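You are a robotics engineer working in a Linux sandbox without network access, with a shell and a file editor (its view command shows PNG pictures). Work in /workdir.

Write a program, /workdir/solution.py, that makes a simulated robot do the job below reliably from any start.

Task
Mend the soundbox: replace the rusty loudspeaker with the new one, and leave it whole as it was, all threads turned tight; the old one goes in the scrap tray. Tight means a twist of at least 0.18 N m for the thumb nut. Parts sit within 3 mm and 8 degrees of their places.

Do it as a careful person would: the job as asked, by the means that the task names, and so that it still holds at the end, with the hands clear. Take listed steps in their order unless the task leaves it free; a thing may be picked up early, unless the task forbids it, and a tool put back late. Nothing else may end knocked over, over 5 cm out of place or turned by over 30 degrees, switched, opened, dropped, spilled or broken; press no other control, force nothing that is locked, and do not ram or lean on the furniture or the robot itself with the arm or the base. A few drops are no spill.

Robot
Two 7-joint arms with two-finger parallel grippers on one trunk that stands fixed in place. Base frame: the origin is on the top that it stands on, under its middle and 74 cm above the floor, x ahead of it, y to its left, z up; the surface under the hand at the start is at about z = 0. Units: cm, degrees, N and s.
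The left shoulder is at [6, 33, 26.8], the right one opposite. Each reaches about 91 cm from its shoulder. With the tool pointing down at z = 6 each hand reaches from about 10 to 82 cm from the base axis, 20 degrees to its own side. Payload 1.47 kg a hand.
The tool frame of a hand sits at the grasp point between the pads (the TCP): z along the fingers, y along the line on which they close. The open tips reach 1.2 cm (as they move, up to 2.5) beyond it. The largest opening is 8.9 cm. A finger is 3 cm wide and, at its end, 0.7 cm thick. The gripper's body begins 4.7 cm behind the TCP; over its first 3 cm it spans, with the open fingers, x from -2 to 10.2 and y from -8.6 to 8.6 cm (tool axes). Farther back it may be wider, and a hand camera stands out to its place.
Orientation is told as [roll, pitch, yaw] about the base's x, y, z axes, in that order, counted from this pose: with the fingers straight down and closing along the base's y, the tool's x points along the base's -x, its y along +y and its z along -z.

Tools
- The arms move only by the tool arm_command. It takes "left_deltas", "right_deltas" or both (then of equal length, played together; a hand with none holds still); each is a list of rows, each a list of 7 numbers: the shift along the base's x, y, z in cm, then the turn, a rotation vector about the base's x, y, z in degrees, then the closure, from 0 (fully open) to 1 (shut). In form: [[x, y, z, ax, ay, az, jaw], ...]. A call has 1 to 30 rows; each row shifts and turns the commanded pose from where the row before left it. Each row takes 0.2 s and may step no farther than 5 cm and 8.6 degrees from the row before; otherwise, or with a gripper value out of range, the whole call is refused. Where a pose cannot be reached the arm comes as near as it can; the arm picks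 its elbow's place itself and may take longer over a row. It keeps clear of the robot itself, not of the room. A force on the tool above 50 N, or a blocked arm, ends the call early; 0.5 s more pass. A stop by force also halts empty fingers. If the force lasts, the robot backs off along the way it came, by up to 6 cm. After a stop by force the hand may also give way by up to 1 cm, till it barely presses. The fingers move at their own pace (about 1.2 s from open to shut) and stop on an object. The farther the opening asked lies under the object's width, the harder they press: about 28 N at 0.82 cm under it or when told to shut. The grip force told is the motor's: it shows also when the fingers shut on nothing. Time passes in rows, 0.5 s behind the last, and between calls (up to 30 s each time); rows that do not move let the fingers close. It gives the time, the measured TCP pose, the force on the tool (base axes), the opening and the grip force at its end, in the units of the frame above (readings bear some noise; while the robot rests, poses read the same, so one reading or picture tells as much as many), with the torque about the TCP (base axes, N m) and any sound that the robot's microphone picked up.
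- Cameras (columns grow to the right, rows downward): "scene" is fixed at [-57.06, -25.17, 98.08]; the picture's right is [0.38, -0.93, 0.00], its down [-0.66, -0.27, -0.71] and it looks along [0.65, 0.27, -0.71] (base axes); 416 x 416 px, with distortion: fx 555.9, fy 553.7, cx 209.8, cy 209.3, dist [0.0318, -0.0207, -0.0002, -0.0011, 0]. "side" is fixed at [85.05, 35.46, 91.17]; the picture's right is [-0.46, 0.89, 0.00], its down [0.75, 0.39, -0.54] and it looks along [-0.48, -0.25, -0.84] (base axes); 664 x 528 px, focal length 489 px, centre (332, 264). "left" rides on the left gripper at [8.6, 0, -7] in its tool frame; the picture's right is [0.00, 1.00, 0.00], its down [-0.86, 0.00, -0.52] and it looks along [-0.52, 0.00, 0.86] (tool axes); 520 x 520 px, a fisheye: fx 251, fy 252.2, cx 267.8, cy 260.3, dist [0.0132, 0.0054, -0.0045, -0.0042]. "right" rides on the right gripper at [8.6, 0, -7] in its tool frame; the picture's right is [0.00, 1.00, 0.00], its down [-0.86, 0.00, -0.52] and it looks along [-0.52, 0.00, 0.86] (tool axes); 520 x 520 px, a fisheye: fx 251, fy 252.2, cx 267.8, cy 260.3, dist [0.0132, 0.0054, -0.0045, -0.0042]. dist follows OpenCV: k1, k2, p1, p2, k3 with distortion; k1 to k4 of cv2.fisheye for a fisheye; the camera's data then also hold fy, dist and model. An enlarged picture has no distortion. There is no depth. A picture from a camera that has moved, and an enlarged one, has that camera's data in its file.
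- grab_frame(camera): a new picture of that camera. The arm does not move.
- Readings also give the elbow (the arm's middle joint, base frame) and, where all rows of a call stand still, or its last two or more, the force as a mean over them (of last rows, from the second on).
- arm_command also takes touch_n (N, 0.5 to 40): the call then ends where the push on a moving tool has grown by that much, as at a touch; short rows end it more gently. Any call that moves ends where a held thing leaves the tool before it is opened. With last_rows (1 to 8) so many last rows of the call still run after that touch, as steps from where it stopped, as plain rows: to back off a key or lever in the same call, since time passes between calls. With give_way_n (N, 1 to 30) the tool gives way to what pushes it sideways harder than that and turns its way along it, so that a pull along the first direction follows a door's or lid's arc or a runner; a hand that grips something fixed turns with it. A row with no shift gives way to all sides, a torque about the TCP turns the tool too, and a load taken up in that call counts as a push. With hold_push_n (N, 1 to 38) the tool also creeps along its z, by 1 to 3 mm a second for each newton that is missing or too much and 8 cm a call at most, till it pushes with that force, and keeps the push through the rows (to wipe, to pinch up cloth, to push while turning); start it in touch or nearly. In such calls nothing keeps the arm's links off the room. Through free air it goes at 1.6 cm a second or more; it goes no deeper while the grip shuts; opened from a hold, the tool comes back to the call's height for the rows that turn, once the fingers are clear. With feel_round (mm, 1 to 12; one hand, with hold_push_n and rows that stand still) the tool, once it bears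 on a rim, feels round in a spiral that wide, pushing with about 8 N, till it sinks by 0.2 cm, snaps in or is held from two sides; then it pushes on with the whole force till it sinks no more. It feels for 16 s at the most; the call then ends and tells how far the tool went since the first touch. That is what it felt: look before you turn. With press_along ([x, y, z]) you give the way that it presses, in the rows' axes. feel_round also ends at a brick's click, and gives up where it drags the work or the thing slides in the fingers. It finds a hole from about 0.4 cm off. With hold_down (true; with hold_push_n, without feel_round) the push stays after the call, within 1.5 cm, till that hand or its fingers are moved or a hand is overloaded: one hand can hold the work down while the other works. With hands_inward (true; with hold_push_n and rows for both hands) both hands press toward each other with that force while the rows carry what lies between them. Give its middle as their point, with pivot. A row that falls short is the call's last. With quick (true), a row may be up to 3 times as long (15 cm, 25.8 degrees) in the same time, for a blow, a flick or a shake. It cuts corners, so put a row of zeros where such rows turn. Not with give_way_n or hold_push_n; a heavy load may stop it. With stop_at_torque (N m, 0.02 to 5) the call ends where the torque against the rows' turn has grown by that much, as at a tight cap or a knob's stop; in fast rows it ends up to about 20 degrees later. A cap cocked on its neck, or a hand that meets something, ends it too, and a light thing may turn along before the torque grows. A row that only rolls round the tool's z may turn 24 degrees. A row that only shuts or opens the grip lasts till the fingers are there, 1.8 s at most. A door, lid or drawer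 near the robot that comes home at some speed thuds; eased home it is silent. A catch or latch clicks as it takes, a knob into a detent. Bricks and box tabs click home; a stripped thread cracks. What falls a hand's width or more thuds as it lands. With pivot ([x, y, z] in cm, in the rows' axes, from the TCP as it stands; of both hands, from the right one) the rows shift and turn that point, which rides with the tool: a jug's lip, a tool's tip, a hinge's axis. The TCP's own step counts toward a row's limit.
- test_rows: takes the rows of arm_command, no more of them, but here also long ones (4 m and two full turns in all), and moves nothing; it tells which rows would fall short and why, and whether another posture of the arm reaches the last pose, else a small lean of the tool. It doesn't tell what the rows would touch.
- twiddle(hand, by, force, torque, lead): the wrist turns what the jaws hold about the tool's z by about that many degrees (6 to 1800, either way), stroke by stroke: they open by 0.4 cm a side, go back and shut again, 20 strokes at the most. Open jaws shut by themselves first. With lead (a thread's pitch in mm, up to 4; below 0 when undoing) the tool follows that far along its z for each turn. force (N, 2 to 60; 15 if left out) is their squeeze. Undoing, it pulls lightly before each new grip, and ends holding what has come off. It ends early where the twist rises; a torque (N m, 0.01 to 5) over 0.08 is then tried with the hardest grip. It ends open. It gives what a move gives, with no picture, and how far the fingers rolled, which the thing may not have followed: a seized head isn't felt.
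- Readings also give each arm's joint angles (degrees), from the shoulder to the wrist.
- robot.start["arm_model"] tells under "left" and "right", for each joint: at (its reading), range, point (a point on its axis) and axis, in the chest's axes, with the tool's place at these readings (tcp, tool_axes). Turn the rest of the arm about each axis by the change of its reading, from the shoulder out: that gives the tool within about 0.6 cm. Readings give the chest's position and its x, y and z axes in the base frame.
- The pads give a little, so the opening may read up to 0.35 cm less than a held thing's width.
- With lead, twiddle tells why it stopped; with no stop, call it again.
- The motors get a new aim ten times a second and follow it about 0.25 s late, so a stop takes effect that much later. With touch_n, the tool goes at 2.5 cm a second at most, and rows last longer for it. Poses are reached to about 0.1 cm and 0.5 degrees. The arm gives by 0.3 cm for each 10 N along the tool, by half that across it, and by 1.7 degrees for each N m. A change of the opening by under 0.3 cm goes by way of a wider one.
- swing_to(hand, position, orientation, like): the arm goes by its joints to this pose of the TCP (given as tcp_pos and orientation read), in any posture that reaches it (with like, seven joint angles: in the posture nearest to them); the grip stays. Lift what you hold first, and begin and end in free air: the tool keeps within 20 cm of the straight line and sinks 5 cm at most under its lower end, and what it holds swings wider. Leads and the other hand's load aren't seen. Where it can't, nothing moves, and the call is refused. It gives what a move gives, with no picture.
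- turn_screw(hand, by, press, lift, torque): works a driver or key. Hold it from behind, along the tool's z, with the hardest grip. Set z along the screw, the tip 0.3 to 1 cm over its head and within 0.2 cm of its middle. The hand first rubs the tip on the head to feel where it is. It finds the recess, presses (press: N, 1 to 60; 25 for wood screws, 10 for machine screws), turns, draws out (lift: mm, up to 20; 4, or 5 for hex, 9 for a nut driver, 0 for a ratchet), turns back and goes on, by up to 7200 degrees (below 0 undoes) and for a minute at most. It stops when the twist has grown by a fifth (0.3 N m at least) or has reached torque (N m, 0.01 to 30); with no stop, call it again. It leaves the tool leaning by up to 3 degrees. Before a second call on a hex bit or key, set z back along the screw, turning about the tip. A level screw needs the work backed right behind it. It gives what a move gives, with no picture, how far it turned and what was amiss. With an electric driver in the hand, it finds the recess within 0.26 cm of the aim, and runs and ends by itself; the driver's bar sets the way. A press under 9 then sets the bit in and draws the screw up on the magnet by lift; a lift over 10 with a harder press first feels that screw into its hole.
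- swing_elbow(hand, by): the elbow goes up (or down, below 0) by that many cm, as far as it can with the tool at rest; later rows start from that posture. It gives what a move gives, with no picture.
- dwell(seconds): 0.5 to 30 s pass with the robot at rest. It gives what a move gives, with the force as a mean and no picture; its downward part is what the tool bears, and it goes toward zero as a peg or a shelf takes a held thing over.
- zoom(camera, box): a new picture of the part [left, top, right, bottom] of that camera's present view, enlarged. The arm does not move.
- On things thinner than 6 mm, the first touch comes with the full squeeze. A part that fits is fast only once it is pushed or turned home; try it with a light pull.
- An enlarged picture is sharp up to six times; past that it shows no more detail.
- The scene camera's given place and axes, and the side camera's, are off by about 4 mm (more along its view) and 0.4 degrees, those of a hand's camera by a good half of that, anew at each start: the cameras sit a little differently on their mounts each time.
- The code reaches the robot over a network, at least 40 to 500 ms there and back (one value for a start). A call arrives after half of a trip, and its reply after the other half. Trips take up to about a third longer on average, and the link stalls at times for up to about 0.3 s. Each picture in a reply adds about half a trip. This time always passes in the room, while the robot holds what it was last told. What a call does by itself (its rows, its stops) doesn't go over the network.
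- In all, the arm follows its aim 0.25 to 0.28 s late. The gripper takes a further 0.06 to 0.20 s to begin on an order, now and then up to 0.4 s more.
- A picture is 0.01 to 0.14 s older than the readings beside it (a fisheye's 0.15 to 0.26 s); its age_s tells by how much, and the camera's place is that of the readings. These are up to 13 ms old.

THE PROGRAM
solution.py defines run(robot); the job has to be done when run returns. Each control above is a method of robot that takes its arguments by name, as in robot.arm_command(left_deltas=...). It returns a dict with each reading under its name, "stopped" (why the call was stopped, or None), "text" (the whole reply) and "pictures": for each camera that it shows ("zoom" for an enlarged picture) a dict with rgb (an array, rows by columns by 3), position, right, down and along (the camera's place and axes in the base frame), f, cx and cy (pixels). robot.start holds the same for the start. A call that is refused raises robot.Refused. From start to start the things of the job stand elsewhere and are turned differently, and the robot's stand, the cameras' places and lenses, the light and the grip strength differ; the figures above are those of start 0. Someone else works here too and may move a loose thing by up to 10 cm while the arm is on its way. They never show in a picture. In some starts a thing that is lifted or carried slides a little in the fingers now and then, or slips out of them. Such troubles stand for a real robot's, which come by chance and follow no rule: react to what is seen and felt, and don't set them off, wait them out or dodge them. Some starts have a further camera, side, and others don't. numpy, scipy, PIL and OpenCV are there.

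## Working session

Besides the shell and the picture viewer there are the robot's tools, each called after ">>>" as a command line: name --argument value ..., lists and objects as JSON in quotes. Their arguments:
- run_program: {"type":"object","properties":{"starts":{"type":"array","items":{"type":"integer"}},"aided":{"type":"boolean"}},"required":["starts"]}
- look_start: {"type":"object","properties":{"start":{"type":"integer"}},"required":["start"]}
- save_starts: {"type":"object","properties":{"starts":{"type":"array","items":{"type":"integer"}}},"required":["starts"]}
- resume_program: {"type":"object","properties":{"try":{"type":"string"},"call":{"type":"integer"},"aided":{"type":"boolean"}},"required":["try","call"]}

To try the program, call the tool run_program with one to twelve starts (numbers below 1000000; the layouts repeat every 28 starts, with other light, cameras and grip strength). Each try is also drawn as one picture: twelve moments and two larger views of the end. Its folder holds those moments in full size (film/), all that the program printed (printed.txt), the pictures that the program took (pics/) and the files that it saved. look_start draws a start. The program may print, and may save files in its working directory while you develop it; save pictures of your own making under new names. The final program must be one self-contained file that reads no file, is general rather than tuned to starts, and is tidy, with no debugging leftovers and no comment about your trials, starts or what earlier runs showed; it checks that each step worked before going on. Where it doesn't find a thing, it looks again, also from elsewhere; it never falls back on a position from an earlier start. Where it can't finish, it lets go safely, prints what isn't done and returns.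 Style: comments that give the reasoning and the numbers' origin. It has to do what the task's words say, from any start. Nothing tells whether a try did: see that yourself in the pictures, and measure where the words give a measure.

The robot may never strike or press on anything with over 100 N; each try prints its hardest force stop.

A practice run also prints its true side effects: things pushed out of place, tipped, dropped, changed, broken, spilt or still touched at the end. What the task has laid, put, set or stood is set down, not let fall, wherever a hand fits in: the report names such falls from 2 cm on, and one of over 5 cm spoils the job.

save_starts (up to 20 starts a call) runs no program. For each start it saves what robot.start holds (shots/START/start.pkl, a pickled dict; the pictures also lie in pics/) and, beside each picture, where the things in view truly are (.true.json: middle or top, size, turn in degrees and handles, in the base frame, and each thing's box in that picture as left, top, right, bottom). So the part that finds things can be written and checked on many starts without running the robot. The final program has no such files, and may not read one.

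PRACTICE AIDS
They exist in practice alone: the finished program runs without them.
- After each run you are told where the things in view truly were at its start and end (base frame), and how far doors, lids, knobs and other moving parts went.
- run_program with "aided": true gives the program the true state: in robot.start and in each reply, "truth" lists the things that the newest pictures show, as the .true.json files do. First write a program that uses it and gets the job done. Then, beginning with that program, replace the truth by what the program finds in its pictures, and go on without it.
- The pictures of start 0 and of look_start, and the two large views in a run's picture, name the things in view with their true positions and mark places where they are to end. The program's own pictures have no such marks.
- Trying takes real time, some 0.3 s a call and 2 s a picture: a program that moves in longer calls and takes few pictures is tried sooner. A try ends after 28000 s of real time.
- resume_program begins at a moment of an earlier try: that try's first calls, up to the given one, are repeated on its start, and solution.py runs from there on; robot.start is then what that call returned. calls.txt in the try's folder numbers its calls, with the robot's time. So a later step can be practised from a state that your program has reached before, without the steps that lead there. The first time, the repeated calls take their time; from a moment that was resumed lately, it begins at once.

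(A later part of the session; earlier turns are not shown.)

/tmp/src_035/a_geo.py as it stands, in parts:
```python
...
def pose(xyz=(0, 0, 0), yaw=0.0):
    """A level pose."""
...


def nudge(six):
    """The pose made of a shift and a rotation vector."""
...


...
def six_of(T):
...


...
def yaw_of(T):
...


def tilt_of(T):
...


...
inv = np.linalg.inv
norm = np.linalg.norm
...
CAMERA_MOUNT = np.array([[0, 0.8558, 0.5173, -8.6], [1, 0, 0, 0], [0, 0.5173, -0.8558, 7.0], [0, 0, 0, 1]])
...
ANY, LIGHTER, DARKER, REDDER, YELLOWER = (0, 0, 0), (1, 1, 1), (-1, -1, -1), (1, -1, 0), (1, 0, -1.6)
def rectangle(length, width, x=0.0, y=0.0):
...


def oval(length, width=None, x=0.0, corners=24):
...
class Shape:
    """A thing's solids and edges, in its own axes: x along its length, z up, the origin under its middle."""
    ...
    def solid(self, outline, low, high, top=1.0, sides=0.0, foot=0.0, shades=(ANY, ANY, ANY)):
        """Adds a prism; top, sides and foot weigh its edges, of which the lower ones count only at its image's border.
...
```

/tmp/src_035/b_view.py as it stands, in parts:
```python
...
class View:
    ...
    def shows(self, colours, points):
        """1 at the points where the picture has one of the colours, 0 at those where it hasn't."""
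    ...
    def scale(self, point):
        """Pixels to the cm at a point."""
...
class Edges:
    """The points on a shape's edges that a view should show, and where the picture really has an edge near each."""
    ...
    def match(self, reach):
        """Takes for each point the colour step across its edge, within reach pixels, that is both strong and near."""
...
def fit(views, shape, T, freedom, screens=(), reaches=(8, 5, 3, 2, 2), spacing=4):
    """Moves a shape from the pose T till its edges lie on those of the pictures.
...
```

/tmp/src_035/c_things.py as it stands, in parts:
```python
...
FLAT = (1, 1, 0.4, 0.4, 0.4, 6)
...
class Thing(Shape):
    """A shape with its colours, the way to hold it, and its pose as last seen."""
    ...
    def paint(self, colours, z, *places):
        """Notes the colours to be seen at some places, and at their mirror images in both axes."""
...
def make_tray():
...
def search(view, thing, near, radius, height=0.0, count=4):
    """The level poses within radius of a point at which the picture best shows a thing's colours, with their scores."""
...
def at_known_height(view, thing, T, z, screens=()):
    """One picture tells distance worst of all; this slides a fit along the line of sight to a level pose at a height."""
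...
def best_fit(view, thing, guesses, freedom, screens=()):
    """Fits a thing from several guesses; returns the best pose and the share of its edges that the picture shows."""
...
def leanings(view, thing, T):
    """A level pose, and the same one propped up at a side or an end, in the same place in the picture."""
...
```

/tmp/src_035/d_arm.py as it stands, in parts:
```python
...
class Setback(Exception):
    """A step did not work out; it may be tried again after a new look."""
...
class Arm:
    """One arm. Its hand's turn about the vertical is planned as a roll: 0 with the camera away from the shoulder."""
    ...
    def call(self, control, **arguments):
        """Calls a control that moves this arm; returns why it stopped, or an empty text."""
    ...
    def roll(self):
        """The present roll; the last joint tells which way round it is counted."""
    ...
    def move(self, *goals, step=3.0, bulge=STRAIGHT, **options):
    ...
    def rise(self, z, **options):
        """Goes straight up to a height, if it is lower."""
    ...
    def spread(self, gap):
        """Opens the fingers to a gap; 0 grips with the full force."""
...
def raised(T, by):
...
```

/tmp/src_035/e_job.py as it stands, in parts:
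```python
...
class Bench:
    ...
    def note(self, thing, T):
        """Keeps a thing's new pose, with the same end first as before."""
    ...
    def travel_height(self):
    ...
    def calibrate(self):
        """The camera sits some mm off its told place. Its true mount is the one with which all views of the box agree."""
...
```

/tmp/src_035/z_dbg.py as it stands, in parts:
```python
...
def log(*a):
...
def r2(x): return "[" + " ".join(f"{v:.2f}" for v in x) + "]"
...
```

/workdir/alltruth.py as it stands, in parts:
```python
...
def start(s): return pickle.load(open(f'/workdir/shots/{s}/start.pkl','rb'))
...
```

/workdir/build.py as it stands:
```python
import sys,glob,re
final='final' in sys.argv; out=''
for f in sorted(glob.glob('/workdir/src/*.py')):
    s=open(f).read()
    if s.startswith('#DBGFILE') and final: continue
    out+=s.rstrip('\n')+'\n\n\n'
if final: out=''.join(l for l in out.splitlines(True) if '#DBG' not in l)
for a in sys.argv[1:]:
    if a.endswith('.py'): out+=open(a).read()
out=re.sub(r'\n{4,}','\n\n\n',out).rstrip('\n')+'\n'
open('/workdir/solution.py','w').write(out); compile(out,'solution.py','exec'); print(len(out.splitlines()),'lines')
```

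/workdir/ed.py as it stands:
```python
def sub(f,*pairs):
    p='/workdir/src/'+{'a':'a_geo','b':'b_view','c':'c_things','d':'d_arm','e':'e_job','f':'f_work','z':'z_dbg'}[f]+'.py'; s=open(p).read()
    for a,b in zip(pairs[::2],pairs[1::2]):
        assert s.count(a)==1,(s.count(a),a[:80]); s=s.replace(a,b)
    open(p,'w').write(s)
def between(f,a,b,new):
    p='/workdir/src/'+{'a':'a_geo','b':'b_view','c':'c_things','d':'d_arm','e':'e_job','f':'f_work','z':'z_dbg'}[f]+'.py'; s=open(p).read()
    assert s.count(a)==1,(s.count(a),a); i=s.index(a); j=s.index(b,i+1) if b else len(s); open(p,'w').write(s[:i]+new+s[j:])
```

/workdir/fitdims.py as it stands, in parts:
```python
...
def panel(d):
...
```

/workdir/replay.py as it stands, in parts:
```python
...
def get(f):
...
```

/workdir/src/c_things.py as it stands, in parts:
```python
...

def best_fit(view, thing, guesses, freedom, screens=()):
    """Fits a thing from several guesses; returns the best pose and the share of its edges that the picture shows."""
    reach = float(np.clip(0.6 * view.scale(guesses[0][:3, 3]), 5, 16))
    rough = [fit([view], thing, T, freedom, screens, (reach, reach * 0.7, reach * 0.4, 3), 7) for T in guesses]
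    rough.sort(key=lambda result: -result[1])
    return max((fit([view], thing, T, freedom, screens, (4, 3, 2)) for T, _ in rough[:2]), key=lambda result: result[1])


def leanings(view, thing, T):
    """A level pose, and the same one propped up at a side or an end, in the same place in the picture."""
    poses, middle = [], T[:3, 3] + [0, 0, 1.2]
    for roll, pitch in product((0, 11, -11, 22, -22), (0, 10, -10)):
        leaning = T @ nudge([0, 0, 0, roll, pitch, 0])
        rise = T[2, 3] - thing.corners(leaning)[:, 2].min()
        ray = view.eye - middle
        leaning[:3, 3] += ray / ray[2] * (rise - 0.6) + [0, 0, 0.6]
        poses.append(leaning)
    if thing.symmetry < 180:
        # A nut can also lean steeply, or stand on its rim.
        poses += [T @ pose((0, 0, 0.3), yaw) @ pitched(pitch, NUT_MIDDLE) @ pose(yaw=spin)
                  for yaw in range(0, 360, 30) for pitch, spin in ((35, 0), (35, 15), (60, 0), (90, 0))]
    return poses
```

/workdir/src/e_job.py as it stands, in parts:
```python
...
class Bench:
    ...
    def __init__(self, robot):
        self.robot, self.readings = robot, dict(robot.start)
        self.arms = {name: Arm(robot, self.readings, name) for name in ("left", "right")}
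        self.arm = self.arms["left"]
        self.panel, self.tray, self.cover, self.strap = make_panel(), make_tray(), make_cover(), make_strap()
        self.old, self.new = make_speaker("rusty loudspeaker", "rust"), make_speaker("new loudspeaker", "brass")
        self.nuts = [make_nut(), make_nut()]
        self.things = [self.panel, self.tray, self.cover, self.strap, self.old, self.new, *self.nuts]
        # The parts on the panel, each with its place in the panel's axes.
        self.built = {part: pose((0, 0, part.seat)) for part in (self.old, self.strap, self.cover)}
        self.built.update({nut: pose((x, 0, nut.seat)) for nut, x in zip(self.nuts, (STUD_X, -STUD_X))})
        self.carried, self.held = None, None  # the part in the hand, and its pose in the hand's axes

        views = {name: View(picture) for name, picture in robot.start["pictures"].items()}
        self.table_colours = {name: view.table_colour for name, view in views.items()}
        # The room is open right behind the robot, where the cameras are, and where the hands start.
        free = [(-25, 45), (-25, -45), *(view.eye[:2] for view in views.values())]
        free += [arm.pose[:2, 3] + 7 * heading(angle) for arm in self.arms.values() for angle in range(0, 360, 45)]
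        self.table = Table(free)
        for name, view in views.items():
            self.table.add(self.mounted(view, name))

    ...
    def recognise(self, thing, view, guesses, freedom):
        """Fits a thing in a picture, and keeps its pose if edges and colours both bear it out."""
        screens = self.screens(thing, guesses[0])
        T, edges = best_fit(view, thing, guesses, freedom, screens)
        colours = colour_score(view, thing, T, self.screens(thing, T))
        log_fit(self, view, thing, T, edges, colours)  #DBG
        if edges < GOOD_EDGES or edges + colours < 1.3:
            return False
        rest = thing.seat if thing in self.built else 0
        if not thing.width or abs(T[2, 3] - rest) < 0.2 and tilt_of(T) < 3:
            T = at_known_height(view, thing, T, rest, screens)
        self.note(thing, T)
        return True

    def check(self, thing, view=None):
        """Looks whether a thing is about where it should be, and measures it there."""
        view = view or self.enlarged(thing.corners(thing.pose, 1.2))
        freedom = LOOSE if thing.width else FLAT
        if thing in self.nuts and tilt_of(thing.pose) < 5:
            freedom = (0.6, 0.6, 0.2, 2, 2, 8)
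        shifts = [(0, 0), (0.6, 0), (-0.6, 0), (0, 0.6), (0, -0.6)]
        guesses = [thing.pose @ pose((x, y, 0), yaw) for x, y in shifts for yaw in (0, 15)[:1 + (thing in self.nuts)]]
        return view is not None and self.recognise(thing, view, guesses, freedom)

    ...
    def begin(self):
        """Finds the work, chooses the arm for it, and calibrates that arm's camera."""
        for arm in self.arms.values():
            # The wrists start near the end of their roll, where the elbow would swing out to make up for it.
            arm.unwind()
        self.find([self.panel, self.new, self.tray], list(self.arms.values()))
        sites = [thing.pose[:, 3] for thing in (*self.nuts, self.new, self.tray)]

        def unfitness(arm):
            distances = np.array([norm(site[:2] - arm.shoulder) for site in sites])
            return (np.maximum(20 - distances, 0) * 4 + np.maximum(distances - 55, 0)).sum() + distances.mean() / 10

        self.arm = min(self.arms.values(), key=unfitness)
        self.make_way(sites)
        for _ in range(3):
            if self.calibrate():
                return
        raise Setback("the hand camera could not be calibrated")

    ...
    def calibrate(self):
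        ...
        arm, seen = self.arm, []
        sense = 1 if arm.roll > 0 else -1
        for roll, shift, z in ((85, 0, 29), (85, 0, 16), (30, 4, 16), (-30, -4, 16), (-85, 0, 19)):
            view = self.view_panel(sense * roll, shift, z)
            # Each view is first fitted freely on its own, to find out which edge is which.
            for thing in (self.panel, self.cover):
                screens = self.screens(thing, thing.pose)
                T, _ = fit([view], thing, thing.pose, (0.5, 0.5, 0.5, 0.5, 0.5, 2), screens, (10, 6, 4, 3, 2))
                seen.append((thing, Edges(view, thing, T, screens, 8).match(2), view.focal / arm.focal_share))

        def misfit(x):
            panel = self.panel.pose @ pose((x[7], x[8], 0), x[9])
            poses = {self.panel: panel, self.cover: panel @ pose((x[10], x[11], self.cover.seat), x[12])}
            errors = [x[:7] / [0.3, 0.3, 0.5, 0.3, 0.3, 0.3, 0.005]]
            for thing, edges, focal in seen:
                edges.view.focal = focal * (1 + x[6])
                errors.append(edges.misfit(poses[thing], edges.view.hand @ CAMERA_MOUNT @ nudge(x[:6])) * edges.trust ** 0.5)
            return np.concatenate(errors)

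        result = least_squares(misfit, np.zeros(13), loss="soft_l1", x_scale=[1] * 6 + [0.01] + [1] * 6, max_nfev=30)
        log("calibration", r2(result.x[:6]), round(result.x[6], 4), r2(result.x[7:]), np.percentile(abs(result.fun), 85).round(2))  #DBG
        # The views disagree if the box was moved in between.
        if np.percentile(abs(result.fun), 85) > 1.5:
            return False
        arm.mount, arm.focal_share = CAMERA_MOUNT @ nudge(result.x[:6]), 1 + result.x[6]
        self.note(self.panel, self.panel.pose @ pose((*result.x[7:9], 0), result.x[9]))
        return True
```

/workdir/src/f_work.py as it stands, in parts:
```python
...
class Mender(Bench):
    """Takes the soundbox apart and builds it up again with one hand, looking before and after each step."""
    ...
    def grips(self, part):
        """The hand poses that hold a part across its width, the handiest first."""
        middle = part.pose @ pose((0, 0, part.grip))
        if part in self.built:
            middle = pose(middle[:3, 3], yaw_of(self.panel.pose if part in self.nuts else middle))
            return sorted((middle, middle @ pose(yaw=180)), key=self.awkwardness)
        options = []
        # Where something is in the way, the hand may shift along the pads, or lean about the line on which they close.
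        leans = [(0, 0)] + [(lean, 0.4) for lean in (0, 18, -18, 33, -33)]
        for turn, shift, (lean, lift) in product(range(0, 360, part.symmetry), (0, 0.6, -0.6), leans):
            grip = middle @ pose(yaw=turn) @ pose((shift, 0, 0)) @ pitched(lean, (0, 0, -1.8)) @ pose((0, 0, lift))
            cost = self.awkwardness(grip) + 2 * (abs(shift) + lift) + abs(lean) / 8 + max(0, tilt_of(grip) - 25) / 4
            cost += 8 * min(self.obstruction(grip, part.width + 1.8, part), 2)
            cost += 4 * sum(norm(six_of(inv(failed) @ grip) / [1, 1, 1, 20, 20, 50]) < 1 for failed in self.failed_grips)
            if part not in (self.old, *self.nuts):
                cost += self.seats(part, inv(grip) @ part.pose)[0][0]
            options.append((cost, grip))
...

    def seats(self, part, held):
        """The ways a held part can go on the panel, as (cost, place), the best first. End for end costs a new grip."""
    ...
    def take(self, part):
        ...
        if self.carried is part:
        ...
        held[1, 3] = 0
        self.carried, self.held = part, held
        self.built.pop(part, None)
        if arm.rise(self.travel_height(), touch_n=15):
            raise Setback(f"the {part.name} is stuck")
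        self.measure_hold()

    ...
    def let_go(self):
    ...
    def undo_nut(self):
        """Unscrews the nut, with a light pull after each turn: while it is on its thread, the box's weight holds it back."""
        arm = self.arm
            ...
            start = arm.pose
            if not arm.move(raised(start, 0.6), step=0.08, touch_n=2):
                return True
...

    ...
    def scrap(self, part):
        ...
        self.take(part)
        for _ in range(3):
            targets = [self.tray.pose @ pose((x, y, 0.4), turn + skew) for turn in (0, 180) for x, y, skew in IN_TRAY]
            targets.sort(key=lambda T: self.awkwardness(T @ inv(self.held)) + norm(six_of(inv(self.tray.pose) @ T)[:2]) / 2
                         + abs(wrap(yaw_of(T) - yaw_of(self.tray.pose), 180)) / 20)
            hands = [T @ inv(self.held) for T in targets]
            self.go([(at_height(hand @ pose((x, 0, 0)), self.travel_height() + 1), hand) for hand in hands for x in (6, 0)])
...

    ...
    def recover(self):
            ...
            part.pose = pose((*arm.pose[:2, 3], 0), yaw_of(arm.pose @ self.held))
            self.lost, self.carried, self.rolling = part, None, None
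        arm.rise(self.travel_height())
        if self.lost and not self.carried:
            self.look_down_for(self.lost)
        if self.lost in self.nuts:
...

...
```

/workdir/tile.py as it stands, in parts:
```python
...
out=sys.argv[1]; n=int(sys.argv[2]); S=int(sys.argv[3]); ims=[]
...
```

```bash
cd /workdir; cat > /tmp/e3.py <<'EOF'
from ed import *
between('c','def make_tray():','def search(','''def make_tray():
    tray = Thing("scrap tray", (20, 13, 3))
    # Its round corners tell where the ends are when the speaker in the hand hides the rest of them.
    rim = np.concatenate([oval(1.8, corners=12)[3 * k:3 * k + 3] + corner for k, corner in enumerate(np.roll(rectangle(18.26, 11.26), -1, 0))])
    tray.edges = Shape().solid(rim, 0, 3, shades=(REDDER, ANY, ANY)).edges
    tray.solid(rectangle(19, 12), 0, 0.4, top=0)
    for side in (1, -1):
        tray.solid(rectangle(19.4, 0.3, y=6.15 * side), 0, 2.8, top=0).solid(rectangle(0.3, 12.4, 9.65 * side), 0, 2.8, top=0)
    tray.paint("red", 2.5, (4, 5.3), (0, 5.3)).paint("red", 2.5, (8.8, 5.3), (8.8, 0))
    return tray.paint("table", 1.5, (12, 0), (12, 5)).paint("table", 1.5, (7, 8.5), (0, 8.5))


''')
EOF
PYTHONPATH=. python3 /tmp/e3.py; time OMP_NUM_THREADS=1 python3 t_tray.py "[(0,0,0),(.6,0,0),(-.6,0,0),(0,.6,0),(0,-.6,0),(1.8,0,0),(-1.8,0,0)]" v | cut -c1-160 | head -50
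```

```text
134
right [131 127 123 101 105   0   0] wrong [2 2 4 1 4 0 6] rejected [  1   5   7  32  25 134 128]
031_start61/fit003.pkl +1.1/0.68/0.72 +1.1/0.68/0.72 +1.1/0.74/0.76 -2.6/0.13/0.70 +1.1/0.68/0.76 -4.1/0.14/0.64 -3.8/0.44/0.83
031_start61/fit004.pkl +1.1/0.77/0.79 +1.1/0.77/0.79 +1.1/0.80/0.82 -2.6/0.17/0.73 +1.1/0.77/0.79 -4.1/0.18/0.63 -4.4/0.44/0.75
031_start61/fit005.pkl -0.6/0.60/0.96 -0.6/0.60/0.96 -0.6/0.60/0.96 -0.6/0.37/0.91 -0.6/0.60/0.96 -4.0/0.20/0.59 -2.3/0.50/0.75
031_start66/fit004.pkl +0.3/0.96/0.85 +0.3/0.96/0.85 +0.3/0.96/0.85 +0.3/0.96/0.85 +0.5/0.80/0.91 -4.6/0.28/0.61 +2.3/0.67/0.87
031_start66/fit005.pkl +0.3/0.96/0.85 +0.3/0.96/0.85 +0.3/0.96/0.85 +0.3/0.96/0.85 +0.5/0.81/0.91 -4.6/0.31/0.61 +2.3/0.67/0.87
031_start67/fit005.pkl +0.1/0.95/0.91 +0.1/0.95/0.91 +1.2/0.73/0.91 +0.1/0.95/0.91 +0.7/0.77/0.91 -2.2/0.26/0.59 +1.9/0.69/0.73
031_start70/fit004.pkl +0.7/0.92/0.68 +0.7/0.92/0.68 +0.7/0.92/0.68 +0.7/0.92/0.68 +1.8/0.70/0.85 -3.9/0.19/0.59 +1.8/0.70/0.85
031_start75/fit005.pkl +0.3/0.96/0.96 +0.3/0.96/0.96 +0.3/0.96/0.96 +0.3/0.96/0.96 +0.7/0.82/0.96 -2.2/0.27/0.63 +2.2/0.72/0.74
035_start84/fit004.pkl +0.4/0.95/0.96 +0.4/0.95/0.96 +0.4/0.95/0.96 +0.4/0.95/0.96 +0.7/0.86/0.96 -3.4/0.27/0.66 +2.1/0.77/0.67
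035_start85/fit003.pkl +1.0/0.98/0.83 +1.0/0.98/0.83 +1.0/0.98/0.83 +1.1/0.90/0.83 -1.5/0.57/0.85 -4.6/0.17/0.59 -2.7/0.38/0.72
035_start95/fit005.pkl +0.3/0.93/0.96 +0.3/0.91/0.96 +1.2/0.79/0.96 -0.7/0.50/0.96 +2.1/0.64/0.69 -4.0/0.22/0.61 -2.1/0.52/0.69
real	1m1.952s
user	1m57.779s
sys	0m0.539s
```

```bash
cd /workdir; cat t_search.py | head -30; python3 - <<'EOF'
import glob,re,numpy as np
# jumps of the panel's measured place between successive accepted fits after calibration
for d in sorted(glob.glob('/workdir/runs/03[15]_*')):
    prev=None;out=[];cal=False;step=''
    for l in open(d+'/log.txt'):
        if l.startswith('STEP'): step=l[5:9]+l.split()[-1][:5]
        if l.startswith('calibration'): cal=True
        m=re.match(r'\s+fit (\d+)\s+panel \[(\S+) (\S+) (\S+)\] yaw (\S+).*edges (\S+)',l)
        if m and cal and float(m[6])>=.62:
            p=np.array([float(m[2]),float(m[3])])
            if prev is not None and np.linalg.norm(p-prev)>.3: out.append(f"{m[1]}:{step}:{np.linalg.norm(p-prev):.2f}/z{m[4]}/{m[6]}")
            prev=p
    print(d[-11:],*out)
EOF
python3 tile.py /tmp/t.png 3 480 runs/035_start95/fit06{3,5}.jpg runs/035_start103/fit011.jpg
```

```text
from dev import *
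from alltruth import truth,start
import time
g=lib('a','b','c'); globals().update(g)
things={'speaker panel':make_panel(),'new loudspeaker':make_speaker('new','brass'),'scrap tray':make_tray()}
cover=make_cover()
def views(s):
    ps=dict(start(s)['pictures'])
    for c in('left','right'):
        f=sorted(glob.glob(f'runs/012_start{s}/pics/*_{c}.png'))
        if f: ps[c.upper()]=load(f[-1])
    for cam,p in ps.items():
        v=View(p)
        if cam.lower() in('left','right'): v.screens=[(hand_shape(8.85),v.camera@inv(CAMERA_MOUNT))]
        yield cam,v
for s in map(int,sys.argv[1:]):
    th=truth(s); vs=list(views(s)); t0=time.time(); line=f'{s}'
    for k,t in things.items():
        line+=' |'
        for cam,v in vs:
            for sc,T in search(v,t,(35,0),62,count=2):
                if k in th: d=norm(T[:2,3]-th[k]['centre'][:2]); ok=d<3.5 and abs(wrap(yaw_of(T)-th[k]['yaw'],180))<25
                else: ok=None
                if k=='new loudspeaker': T2,e=best_fit(v,t,leanings(v,t,T)[::3],LOOSE)
                else: T2,e=best_fit(v,t,[T],FLAT,[(cover,T@pose((0,0,2.8)))] if k=='speaker panel' else [])
                line+=f" {cam[:2]}{'' if ok else '?' if ok is None else '!'}{sc*100:.0f}/{e*100:.0f}"
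    print(line,f'{time.time()-t0:.0f}s')
031_start61 65:fit cover:0.60/z-0.02/0.86 67:fit cover:0.77/z0.02/0.68
031_start66
031_start67 21:takenut:3.18/z-0.02/0.90 68:fit cover:0.59/z-0.00/0.87 70:fit cover:0.64/z-0.01/0.85
031_start68
031_start70 97:fit nut:0.59/z-0.02/0.90
031_start71 19:takenut:0.60/z-0.01/0.97
031_start72
031_start73 73:fit nut:0.44/z-0.04/0.97
031_start74
031_start75 66:fit cover:0.60/z-0.01/0.87 68:fit cover:0.58/z0.04/0.80
031_start76 121:fit nut:0.65/z-0.01/0.95 126:fit nut:0.33/z0.01/0.97
031_start79
35_start100
35_start103
35_start104
035_start84
035_start85
035_start86
035_start87 17:takenut:0.40/z-0.07/0.91
035_start88
035_start89 68:fit cover:0.63/z-0.04/0.87 70:fit cover:0.63/z-0.00/0.79
035_start90
035_start91
035_start95 63:fit cover:0.61/z-0.07/0.85 65:fit cover:0.57/z-0.05/0.77
```

View /tmp/t.png

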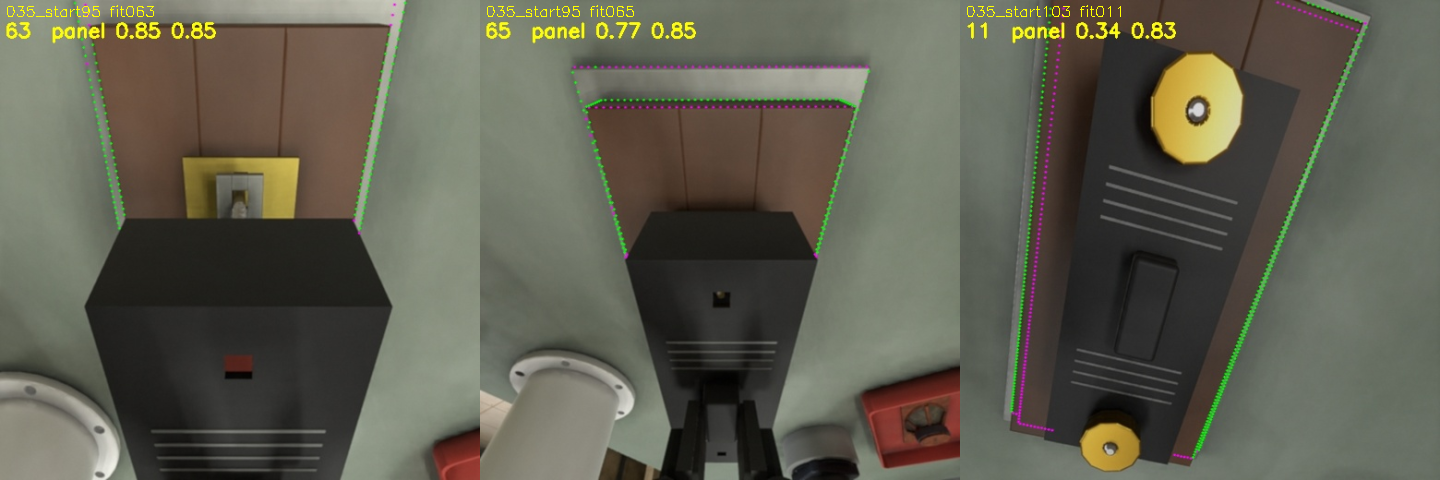

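```bash
cd /workdir; cat > /tmp/e4.py <<'EOF'
from ed import *
between('c','def best_fit(','def leanings(','''def best_fit(view, thing, guesses, freedom, screens=()):
    """Fits a thing from several guesses; returns the best pose and the share of its edges that the picture shows."""

    def merit(result):
        # Where the picture leaves it open, as when a thing's ends are out of sight, the first guess holds.
        return result[1] - 0.05 * norm(result[0][:3, 3] - guesses[0][:3, 3])

    reach = float(np.clip(0.6 * view.scale(guesses[0][:3, 3]), 5, 16))
    rough = [fit([view], thing, T, freedom, screens, (reach, reach * 0.7, reach * 0.4, 3), 7) for T in guesses]
    return max((fit([view], thing, T, freedom, screens, (4, 3, 2)) for T, _ in sorted(rough, key=merit)[-2:]), key=merit)


''')
sub('e','''        shifts = [(0, 0), (0.6, 0), (-0.6, 0), (0, 0.6), (0, -0.6)]
        guesses = [thing.pose @ pose((x, y, 0), yaw) for x, y in shifts for yaw in (0, 15)[:1 + (thing in self.nuts)]]
''','''        shifts = [(0, 0, 0), (0.6, 0, 0), (-0.6, 0, 0), (0, 0.6, 0), (0, -0.6, 0)]
        if not thing.width:
            # The panel and the tray are first seen from afar, and by a camera that is not yet calibrated.
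            shifts += [(1.8, 0, 0), (-1.8, 0, 0), (0, 0, 0.4), (0, 0, -0.4)]
        guesses = [thing.pose @ pose(shift, yaw) for shift in shifts for yaw in (0, 15)[:1 + (thing in self.nuts)]]
''')
sub('f','''                cost += self.seats(part, inv(grip) @ part.pose)[0][0]''','''                cost += self.seats(part, inv(pose((0, 0, part.grip), turn)))[0][0]''',
'''with a light pull after each turn: while it is on its thread, the box's weight holds it back."""''',
'''with a pull of 6 N after each turn: a free nut drags with 2 at most, the box lifts at 11."""''',
'''raised(start, 0.6), step=0.08, touch_n=2)''','''raised(start, 0.6), step=0.08, touch_n=6)''',
'''        self.carried, self.held = part, held
        self.built.pop(part, None)
        if arm.rise(self.travel_height(), touch_n=15):
            raise Setback(f"the {part.name} is stuck")
''','''        self.carried, self.held, built, start = part, held, dict(self.built), arm.pose
        self.built.pop(part, None)
        if arm.rise(self.travel_height(), touch_n=10):
            arm.move(start, step=0.5, touch_n=12)
            self.built = built
            self.let_go()
            raise Setback(f"the {part.name} is stuck")
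''',
'''            self.lost, self.carried, self.rolling = part, None, None
        arm.rise(''','''            self.lost, self.carried, self.rolling = part, None, None
        if self.carried is None and arm.closure == 1:
            arm.spread(arm.gap + 1.6)
        arm.rise(''')
EOF
PYTHONPATH=. python3 /tmp/e4.py; cat > t_pan.py <<'EOF'
from replay import *
SH=[(0, 0, 0), (0.6, 0, 0), (-0.6, 0, 0), (0, 0.6, 0), (0, -0.6, 0),(1.8, 0, 0), (-1.8, 0, 0), (0, 0, 0.4), (0, 0, -0.4)]
import re
for d,ns in (('035_start95',[63,65]),('035_start89',[68]),('031_start61',[65]),('031_start67',[68]),('031_start75',[66]),('035_start103',[9,17,26,28,30])):
    fits=[int(m[1]) for m in (re.match(r'\s+fit (\d+)\s+panel.*edges (0.[6-9]|1)',l) for l in open(f'runs/{d}/log.txt')) if m]
    for n in ns:
        p=max(k for k in fits if k<n); pv,pt,G,ps=get(f'runs/{d}/fit{p:03d}.pkl'); G=at_known_height(pv,pt,G,0,ps)
        v,t,T,scr=get(f'runs/{d}/fit{n:03d}.pkl'); scr=[(s,G@inv(T)@q) if norm(q[:2,3]-T[:2,3])<7 and q[2,3]<8 else (s,q) for s,q in scr]
        F,e=best_fit(v,t,[G@pose(x) for x in SH],FLAT,scr); print(d,n,G[:3,3].round(2),'was',T[:3,3].round(2),'now',F[:3,3].round(2),round(e,2))
EOF
python3 t_pan.py; OMP_NUM_THREADS=1 python3 t_tray.py "[(0,0,0),(.6,0,0),(-.6,0,0),(0,.6,0),(0,-.6,0),(1.8,0,0),(-1.8,0,0),(0,0,.4),(0,0,-.4)]"
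```

```text
035_start95 63 [22.1  20.16  0.  ] was [22.68 20.3  -0.07] now [22.08 20.16 -0.07] 0.85
035_start95 65 [22.71 20.33  0.  ] was [22.12 20.17 -0.05] now [22.12 20.18 -0.05] 0.79
035_start89 68 [24.59 20.15  0.  ] was [25.12 20.42 -0.04] now [24.58 20.15 -0.04] 0.86
031_start61 65 [24.76 20.21  0.  ] was [ 2.527e+01  2.052e+01 -2.000e-02] now [24.55 20.16 -0.03] 0.85
031_start67 68 [21.94 17.09  0.  ] was [22.45 17.39 -0.  ] now [21.9  17.09 -0.  ] 0.85
031_start75 66 [21.69 17.07  0.  ] was [ 2.224e+01  1.730e+01 -1.000e-02] now [ 2.171e+01  1.705e+01 -1.000e-02] 0.85
035_start103 9 [21.51 16.91  0.  ] was [21.58 16.96  0.19] now [21.58 16.96  0.19] 0.62
035_start103 17 [21.66 16.43  0.  ] was [21.44 16.96  0.08] now [21.44 16.96  0.08] 0.58
035_start103 26 [21.54 16.92  0.  ] was [21.6  16.97  0.23] now [21.6  16.97  0.23] 0.57
035_start103 28 [21.72 16.99  0.  ] was [21.62 16.97  0.18] now [21.79 16.97  0.49] 0.78
035_start103 30 [21.68 16.99  0.  ] was [21.6  16.97  0.25] now [21.76 16.99  0.51] 0.79
134
right [133 127 122 101  99   0   0] wrong [ 1  2  6  1 10  0  6] rejected [  0   5   6  32  25 134 128]
```

```bash
cd /workdir; (OMP_NUM_THREADS=1 python3 t_search.py $(seq 0 13) > /tmp/s1.txt &  OMP_NUM_THREADS=1 python3 t_search.py $(seq 14 27) > /tmp/s2.txt; wait); cat /tmp/s1.txt /tmp/s2.txt | awk -F'|' '{print $1 "|" $4}' | cut -c1-150
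```

```text
0 | sc96/94 sc!76/29 ri!62/55 ri!62/13 le!60/39 le!59/16 si95/94 si!77/30 2s
1 | sc100/94 sc!76/31 ri81/81 ri!74/13 le!63/51 le!63/20 si92/92 si76/49 2s
2 | sc83/50 sc!71/9 ri90/97 ri!73/32 le!60/43 le59/43 si92/99 si!70/20 2s
3 | sc75/12 sc!68/17 ri!58/0 ri!56/8 si74/23 si!62/8 LE85/70 LE!77/36 RI96/97 RI!79/46 4s
4 | sc73/49 sc!71/12 ri!63/52 ri63/55 le!72/18 le69/37 si81/96 si!69/21 2s
5 | sc92/86 sc!76/6 ri70/95 ri!68/87 si!77/18 si67/50 LE86/93 LE!75/25 RI99/97 RI!79/46 4s
6 | sc99/80 sc!77/9 ri67/28 ri!67/16 si80/37 si!73/25 3s
7 | sc?88/81 sc?73/8 ri?58/22 ri?58/12 le?58/6 le?58/8 si?60/54 3s
8 | sc99/96 sc!76/26 ri70/87 ri!67/73 le72/31 le!70/52 si92/99 si!77/10 LE99/90 LE!77/34 RI100/97 RI!80/46 5s
9 | sc92/93 sc!75/8 ri81/95 ri!74/13 le!63/29 le!63/22 si96/97 si!77/34 3s
10 | sc83/73 sc!76/20 ri99/96 ri!77/43 le86/71 le!74/23 si99/95 si!76/12 LE80/56 LE!71/21 RI99/94 RI!76/12 4s
11 | sc!74/15 sc!70/14 ri58/75 ri!57/13 si86/91 si!70/7 LE84/91 LE!74/8 RI92/97 RI!76/46 5s
12 | sc100/96 sc!77/25 ri100/99 ri!76/11 le!58/16 le!58/19 si67/61 si!62/9 LE!63/82 LE!63/40 RI88/93 RI!77/29 5s
13 | sc78/83 sc!69/24 ri78/84 ri!73/15 le!63/20 le!63/34 si!71/11 si!70/16 3s
14 | sc99/97 sc!77/3 ri!58/21 ri!58/16 le!57/7 si87/97 si76/57 LE85/91 LE!77/19 RI96/96 RI76/11 4s
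15 | sc99/96 sc!77/25 ri81/93 ri!74/42 le!57/7 si84/74 si!74/11 2s
16 | sc99/92 sc!79/25 ri91/99 ri!76/39 le73/79 le!70/58 si83/92 si!79/41 LE88/70 LE!80/30 RI96/97 RI!79/45 4s
17 | sc79/93 sc!79/8 ri77/97 ri!73/24 le72/88 le!68/72 si91/98 si!77/7 2s
18 | sc92/92 sc76/35 ri99/98 ri!77/28 le96/87 le!77/32 LE73/46 LE!69/30 RI100/99 RI!77/39 4s
19 | sc?92/91 sc?76/35 ri?63/66 ri?60/29 le?58/26 le?57/0 si?99/93 si?76/30 3s
20 | ri79/71 ri!72/2 le71/54 le!67/9 si!66/20 si!64/8 LE!58/12 LE!56/0 RI86/91 RI!77/14 4s
21 | sc96/97 sc!73/38 ri72/66 ri!69/72 le!63/26 le!63/42 si92/94 si!71/31 3s
22 | sc99/91 sc!77/9 ri94/99 ri!77/39 le65/45 le!64/63 si100/97 si!77/38 2s
23 | sc81/85 sc!70/45 ri70/84 ri!68/73 le!58/7 le55/0 si100/97 si!80/20 2s
24 | sc?92/90 sc?73/32 ri?70/85 ri?69/77 si?78/9 si?70/3 2s
25 | sc83/98 sc!70/32 ri83/73 ri!78/11 si!68/19 si!64/10 3s
26 | sc?80/49 sc?74/18 ri?60/59 ri?60/54 le?65/71 le?65/28 si?85/76 si?74/19 2s
27 | sc88/96 sc!74/14 ri!70/17 ri69/34 le!64/22 le!62/33 si78/71 si!72/6 3s
```

```bash
cd /workdir; cat > t_pan2.py <<'EOF'
from replay import *
import re
SH=[(0, 0, 0), (0.6, 0, 0), (-0.6, 0, 0), (0, 0.6, 0), (0, -0.6, 0),(1.8, 0, 0), (-1.8, 0, 0), (0, 0, 0.4), (0, 0, -0.4)]
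d='035_start103'
for p,n in ((8,9),(25,26),(25,17),(27,28)):
    pv,pt,G,ps=get(f'runs/{d}/fit{p:03d}.pkl')
    v,t,T,scr=get(f'runs/{d}/fit{n:03d}.pkl')
    for name,G in (('raw',G),('slid',at_known_height(pv,pt,G,0,ps))):
        s2=[(s,G@inv(T)@q) for s,q in scr]
        F,e=best_fit(v,t,[G@pose(x) for x in SH],FLAT,s2); print(n,name,G[:3,3].round(2),F[:3,3].round(2),round(e,2), v.scale(G[:3,3]).round(1))
        if name=='slid': print('   ',[round(fit([v],t,G@pose(x),FLAT,s2,(r,r*.7,r*.4,3),7)[1],2) for x in SH for r in (16,)],[round(fit([v],t,G@pose(x),FLAT,s2,(r,r*.7,r*.4,3),7)[1],2) for x in SH for r in (10,)])
EOF
python3 t_pan2.py; grep -h "^calibration" runs/03[15]_*/log.txt | cut -c13-62
```

```text
9 raw [21.74 16.95  0.46] [21.8  16.98  0.49] 0.97 19.2
9 slid [21.51 16.91  0.  ] [21.58 16.96  0.19] 0.62 18.8
    [0.61, 0.59, 0.59, 0.61, 0.47, 0.28, 0.2, 0.59, 0.61] [0.54, 0.59, 0.59, 0.54, 0.47, 0.28, 0.2, 0.61, 0.58]
26 raw [21.76 16.96  0.45] [21.79 16.99  0.51] 0.98 19.2
26 slid [21.54 16.92  0.  ] [21.6  16.97  0.23] 0.57 18.8
    [0.53, 0.94, 0.49, 0.5, 0.34, 0.28, 0.2, 0.52, 0.52] [0.61, 0.58, 0.55, 0.61, 0.41, 0.28, 0.2, 0.61, 0.54]
17 raw [21.76 16.96  0.45] [21.77 17.    0.49] 0.96 19.3
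17 slid [21.54 16.92  0.  ] [21.77 17.    0.49] 0.96 18.9
    [0.67, 0.87, 0.65, 0.65, 0.52, 0.46, 0.22, 0.93, 0.62] [0.62, 0.59, 0.61, 0.62, 0.52, 0.3, 0.24, 0.93, 0.61]
28 raw [21.79 16.99  0.5 ] [21.79 16.97  0.49] 0.97 19.3
28 slid [21.72 16.99  0.  ] [21.79 16.97  0.49] 0.78 18.8
    [0.47, 0.78, 0.47, 0.47, 0.36, 0.28, 0.2, 0.78, 0.28] [0.43, 0.29, 0.47, 0.39, 0.36, 0.28, 0.17, 0.78, 0.28]
[0.09 0.15 -0.21 0.02 0.08 -0.32] -0.0046 [0.14 -0
[-0.07 0.10 0.06 -0.05 0.24 -0.01] -0.0051 [0.07 -
[0.06 -0.21 -0.06 0.13 0.03 0.10] -0.0033 [-0.29 -
[-0.15 0.09 0.15 -0.15 0.15 -0.45] -0.0038 [-0.23 
[-0.02 -0.05 0.69 -0.13 -0.18 -0.00] -0.0067 [0.18
[0.01 -0.06 -0.07 0.15 0.03 0.01] -0.0078 [-0.25 -
[0.14 -0.19 -0.03 0.23 -0.09 -0.29] -0.0037 [0.30 
[0.14 0.32 -0.17 0.15 -0.26 -0.02] -0.0028 [-0.28 
[0.11 0.02 0.24 0.23 0.16 0.24] -0.001 [0.28 -0.13
[0.05 0.04 -0.08 -0.25 -0.24 0.03] -0.004 [0.03 -0
[-0.10 -0.09 -0.11 -0.31 0.19 -0.32] -0.0013 [-0.0
[-0.04 0.00 -0.36 -0.17 0.04 -0.21] -0.005 [-0.13 
[-0.20 0.06 0.12 0.21 0.05 -0.18] -0.0011 [0.04 0.
[-0.03 -0.18 0.55 0.07 0.07 -0.01] -0.0062 [-0.10 
[-0.15 -0.02 0.04 0.10 -0.04 0.11] -0.0009 [-0.11 
[-0.06 0.10 -0.10 -0.07 0.10 -0.03] -0.0038 [-0.14
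[0.08 -0.18 0.43 0.36 -0.03 0.04] -0.0052 [-0.42 0
[-0.02 0.06 -0.08 -0.08 -0.36 0.00] -0.003 [-0.05 
[-0.04 -0.02 0.14 -0.24 0.16 -0.05] -0.002 [0.15 -
[0.05 0.06 0.33 -0.28 0.33 -0.32] -0.0028 [0.30 0.
[-0.01 0.15 0.11 0.06 -0.23 -0.00] -0.0047 [0.15 -
[-0.33 -0.10 0.11 0.15 -0.05 0.16] -0.0042 [0.16 -
[-0.01 0.13 0.40 -0.08 -0.15 0.05] -0.0042 [0.23 -
[0.01 -0.03 -0.10 0.11 -0.06 0.01] -0.0064 [-0.18 
```

```bash
cd /workdir; cat > /tmp/e5.py <<'EOF'
from ed import *
sub('e','''        if not thing.width or abs(T[2, 3] - rest) < 0.2 and tilt_of(T) < 3:
            T = at_known_height(view, thing, T, rest, screens)
''','''        resting = not thing.width or abs(T[2, 3] - rest) < 0.2 and tilt_of(T) < 3
        # During the calibration the camera's error in distance is left in the pose: the next picture will show it too.
        if resting and (self.calibrated or thing is not self.panel):
            T = at_known_height(view, thing, T, rest, screens)
''',
'''        self.carried, self.held = None, None  # the part in the hand, and its pose in the hand's axes
''','''        self.carried, self.held = None, None  # the part in the hand, and its pose in the hand's axes
        self.calibrated = False
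''',
'''        for _ in range(3):
            if self.calibrate():
                return
        raise Setback("the hand camera could not be calibrated")
''','''        self.calibrate()
''',
'''        def misfit(x):
            panel = self.panel.pose @ pose((x[7], x[8], 0), x[9])
''','''        level = pose([*self.panel.pose[:2, 3], 0], yaw_of(self.panel.pose))

        def misfit(x):
            panel = level @ pose((x[7], x[8], 0), x[9])
''',
'''        # The views disagree if the box was moved in between.
        if np.percentile(abs(result.fun), 85) > 1.5:
            return False
        arm.mount, arm.focal_share = CAMERA_MOUNT @ nudge(result.x[:6]), 1 + result.x[6]
        self.note(self.panel, self.panel.pose @ pose((*result.x[7:9], 0), result.x[9]))
        return True
''','''        if np.percentile(abs(result.fun), 85) > 1.5:
            raise Setback("the views of the box disagree, as if it had been moved in between")
        arm.mount, arm.focal_share, self.calibrated = CAMERA_MOUNT @ nudge(result.x[:6]), 1 + result.x[6], True
        self.note(self.panel, level @ pose((*result.x[7:9], 0), result.x[9]))
''',
'''seen.append((thing, Edges(view, thing, T, screens, 8).match(2), view.focal / arm.focal_share))''','''seen.append((thing, Edges(view, thing, T, screens, 8).match(2), view.focal))''',
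'''            # The panel and the tray are first seen from afar, and by a camera that is not yet calibrated.
''','''            # Seen from afar, the panel and the tray are told worst along their length and in height.
''')
EOF
PYTHONPATH=. python3 /tmp/e5.py; python3 build.py; for s in 104 103 89; do echo == $s; grep "AIM thumb\|STEP fit the thumb\|cannot" runs/035_start$s/log.txt | cut -c1-150; done
```

```text
1579 lines
== 104
   cannot right [13.99 -65.96 2.76] 30 right hand would fall short: row 6, 7, 8, 9, 10, 11, 12, 13, 14, 15, 16, 17, 18, 19, 20, 21, 22, 23, 24, 25, 27
   cannot right [15.09 -15.86 19.00] 24 right hand would fall short: row 7, 8, 9, 10, 11, 12, 13, 14, 15, 16, 17, 18, 19, 20, 21 (row 7: the arm would
   cannot right [21.91 -47.10 4.68] -18 right hand would fall short: row 10, 11, 12, 13, 14, 15, 16, 17, 18, 19, 20, 22, 23, 24, 25 (row 10: the arm w
STEP fit the thumb nut
   cannot right [13.81 -65.84 2.75] 23 right hand would fall short: row 3, 4, 5, 6, 7, 8, 9, 10, 11, 12, 13, 14, 15, 16, 17, 18, 19, 20, 21, 22, 24, 2
   cannot right [15.81 -6.04 9.93] 16 right hand would fall short: row 7, 8, 9, 10, 11, 12, 13, 14, 15, 16, 17, 18, 19, 20, 21, 22, 23, 25 (row 7: the
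   AIM thumb nut [0.00 0.00] off [0.00 0.08 -0.09 -0.12 0.33 0.10] True
   AIM thumb nut [0.00 0.00] off [-0.04 0.05 -0.05 0.07 -0.13 0.03] True
   AIM thumb nut [0.00 0.00] off [-0.05 0.03 -0.04 0.05 -0.04 0.10] True
   AIM thumb nut [0.07 0.00] off [-0.09 0.00 -0.09 0.04 -0.34 0.02] True
   AIM thumb nut [-0.07 0.00] off [0.09 -0.00 -0.54 0.38 0.32 0.14] False
STEP fit the thumb nut
   AIM thumb nut [0.00 0.00] off [0.01 -0.02 -0.07 -0.02 -0.11 0.01] True
   AIM thumb nut [0.00 0.00] off [0.05 0.06 -0.08 0.00 -0.05 0.06] True
   AIM thumb nut [0.00 0.00] off [-0.13 0.03 -0.03 0.19 0.10 -0.43] True
   AIM thumb nut [0.07 0.00] off [0.03 -0.01 -0.07 0.02 0.32 0.08] True
   AIM thumb nut [-0.07 0.00] off [0.05 0.03 -0.59 0.02 -0.05 0.05] False
== 103
STEP fit the thumb nut
   AIM thumb nut [0.00 0.00] off [-0.01 0.03 -0.08 -0.07 -0.04 -0.02] True
   AIM thumb nut [0.00 0.00] off [-0.07 0.02 -0.04 -0.01 -0.02 0.02] True
   AIM thumb nut [0.00 0.00] off [0.02 0.02 -0.09 -0.01 -0.02 0.01] True
   AIM thumb nut [0.07 0.00] off [0.05 -0.05 -0.69 -0.01 -0.02 -0.01] False
STEP fit the thumb nut
   AIM thumb nut [0.00 0.00] off [-0.01 -0.05 -0.08 0.01 -0.00 0.05] True
   AIM thumb nut [0.00 0.00] off [-0.04 -0.02 -0.52 0.02 -0.01 -0.01] True
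== 89
STEP fit the thumb nut
   AIM thumb nut [0.00 0.00] off [0.01 0.01 -0.61 -0.06 -0.02 0.00] False
STEP fit the thumb nut
   AIM thumb nut [0.00 0.00] off [-0.03 0.02 -0.07 -0.07 -0.05 0.33] True
   AIM thumb nut [0.00 0.00] off [0.01 0.05 -0.00 -0.04 -0.07 -0.11] True
   AIM thumb nut [0.00 0.00] off [0.01 0.01 -0.04 0.16 -0.06 0.33] True
   AIM thumb nut [0.07 0.00] off [-0.05 0.01 -0.00 -0.05 -0.07 0.02] True
   AIM thumb nut [-0.07 0.00] off [0.10 -0.04 -0.60 -0.03 -0.00 -0.04] False
```

```bash
cd /workdir
cat > run_drop2.py <<'EOF'

# ---- practice only: opens the fingers in mid-carry, and saves the program's state at each setback for resume_program
import random, pickle
_play, _init, _recover, B, DROPS = Arm.play, Mender.__init__, Mender.recover, [], {}
def init(self, robot):
    _init(self, robot); B.append(self); random.seed(int(abs(robot.start["left_tcp_pos"][0]) * 1000) + SEED)
Mender.__init__ = init
def dump(self):
    ix = {id(t): i for i, t in enumerate(self.things)}; n = lambda t: None if t is None else ix[id(t)]
    pickle.dump(dict(start=dict(self.robot.start), arm=self.arm.name, mount=self.arm.mount, focal=self.arm.focal_share, poses=[t.pose for t in self.things],
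                     built={n(t): p for t, p in self.built.items()}, carried=n(self.carried), held=self.held, lost=n(self.lost), label=self.label,
                     bare=self.table.bare, bounds=self.table.bounds, closure=self.arm.closure), open(f"state{self.readings['time']:.0f}.pk", "wb"))
def recover(self):
    dump(self); _recover(self)
Mender.recover = recover
def play(self, rows, **options):
    b, rows = B[0] if B else None, np.asarray(rows, float)
    if b and b.carried is not None and self is b.arm and b.carried not in b.nuts and not getattr(b, "rolling", None):
        part = b.carried; ks = [k for k in range(min(len(rows), 26)) if norm(rows[k, :2]) > 0.8]
        if ks and DROPS.get(part.name, 0) < MOST and random.random() < CHANCE:
            DROPS[part.name] = DROPS.get(part.name, 0) + 1
            k = random.choice(ks)
            r = np.c_[rows, np.full(len(rows), self.closure)][:k + 4]; r[k:, 6] = 0.3
            if len(r) < k + 4: r = np.r_[r, [[0, 0, 0, 0, 0, 0, 0.3]] * (k + 4 - len(r))]
            self.call("arm_command", **{self.name + "_deltas": r.tolist()}, **options)
            self.robot.dwell(seconds=1)
            th = [t for c in b.table_colours for t in self.robot.grab_frame(camera=c)["truth"] if t["name"] == part.name][:1]
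            log("DROP", part.name, f"v {norm(rows[k, :2]) * 5:.0f} panel", r2(six_of(inv(b.panel.pose) @ self.pose)[:2]), [(t["centre"], t["yaw"], t["tilt"]) for t in th])
            _play(self, [[0, 0, 2.5, 0, 0, 0]] * 1); self.closure = 1; _play(self, np.zeros((1, 6)))
            if th and th[0]["tilt"] > 45 and QUIT:
                dump(b); raise SystemExit("side")
            raise Setback("injected")
    return _play(self, rows, **options)
Arm.play = play
_run = run
def run(robot):
    _steps = Mender.steps
    Mender.steps = lambda self: _steps(self)[:8]
    try: _run(robot)
    except SystemExit: print("side")
SEED, CHANCE, MOST, QUIT = 0, 0.6, 3, True
EOF
python3 build.py run_drop2.py
```

```text
1621 lines
```

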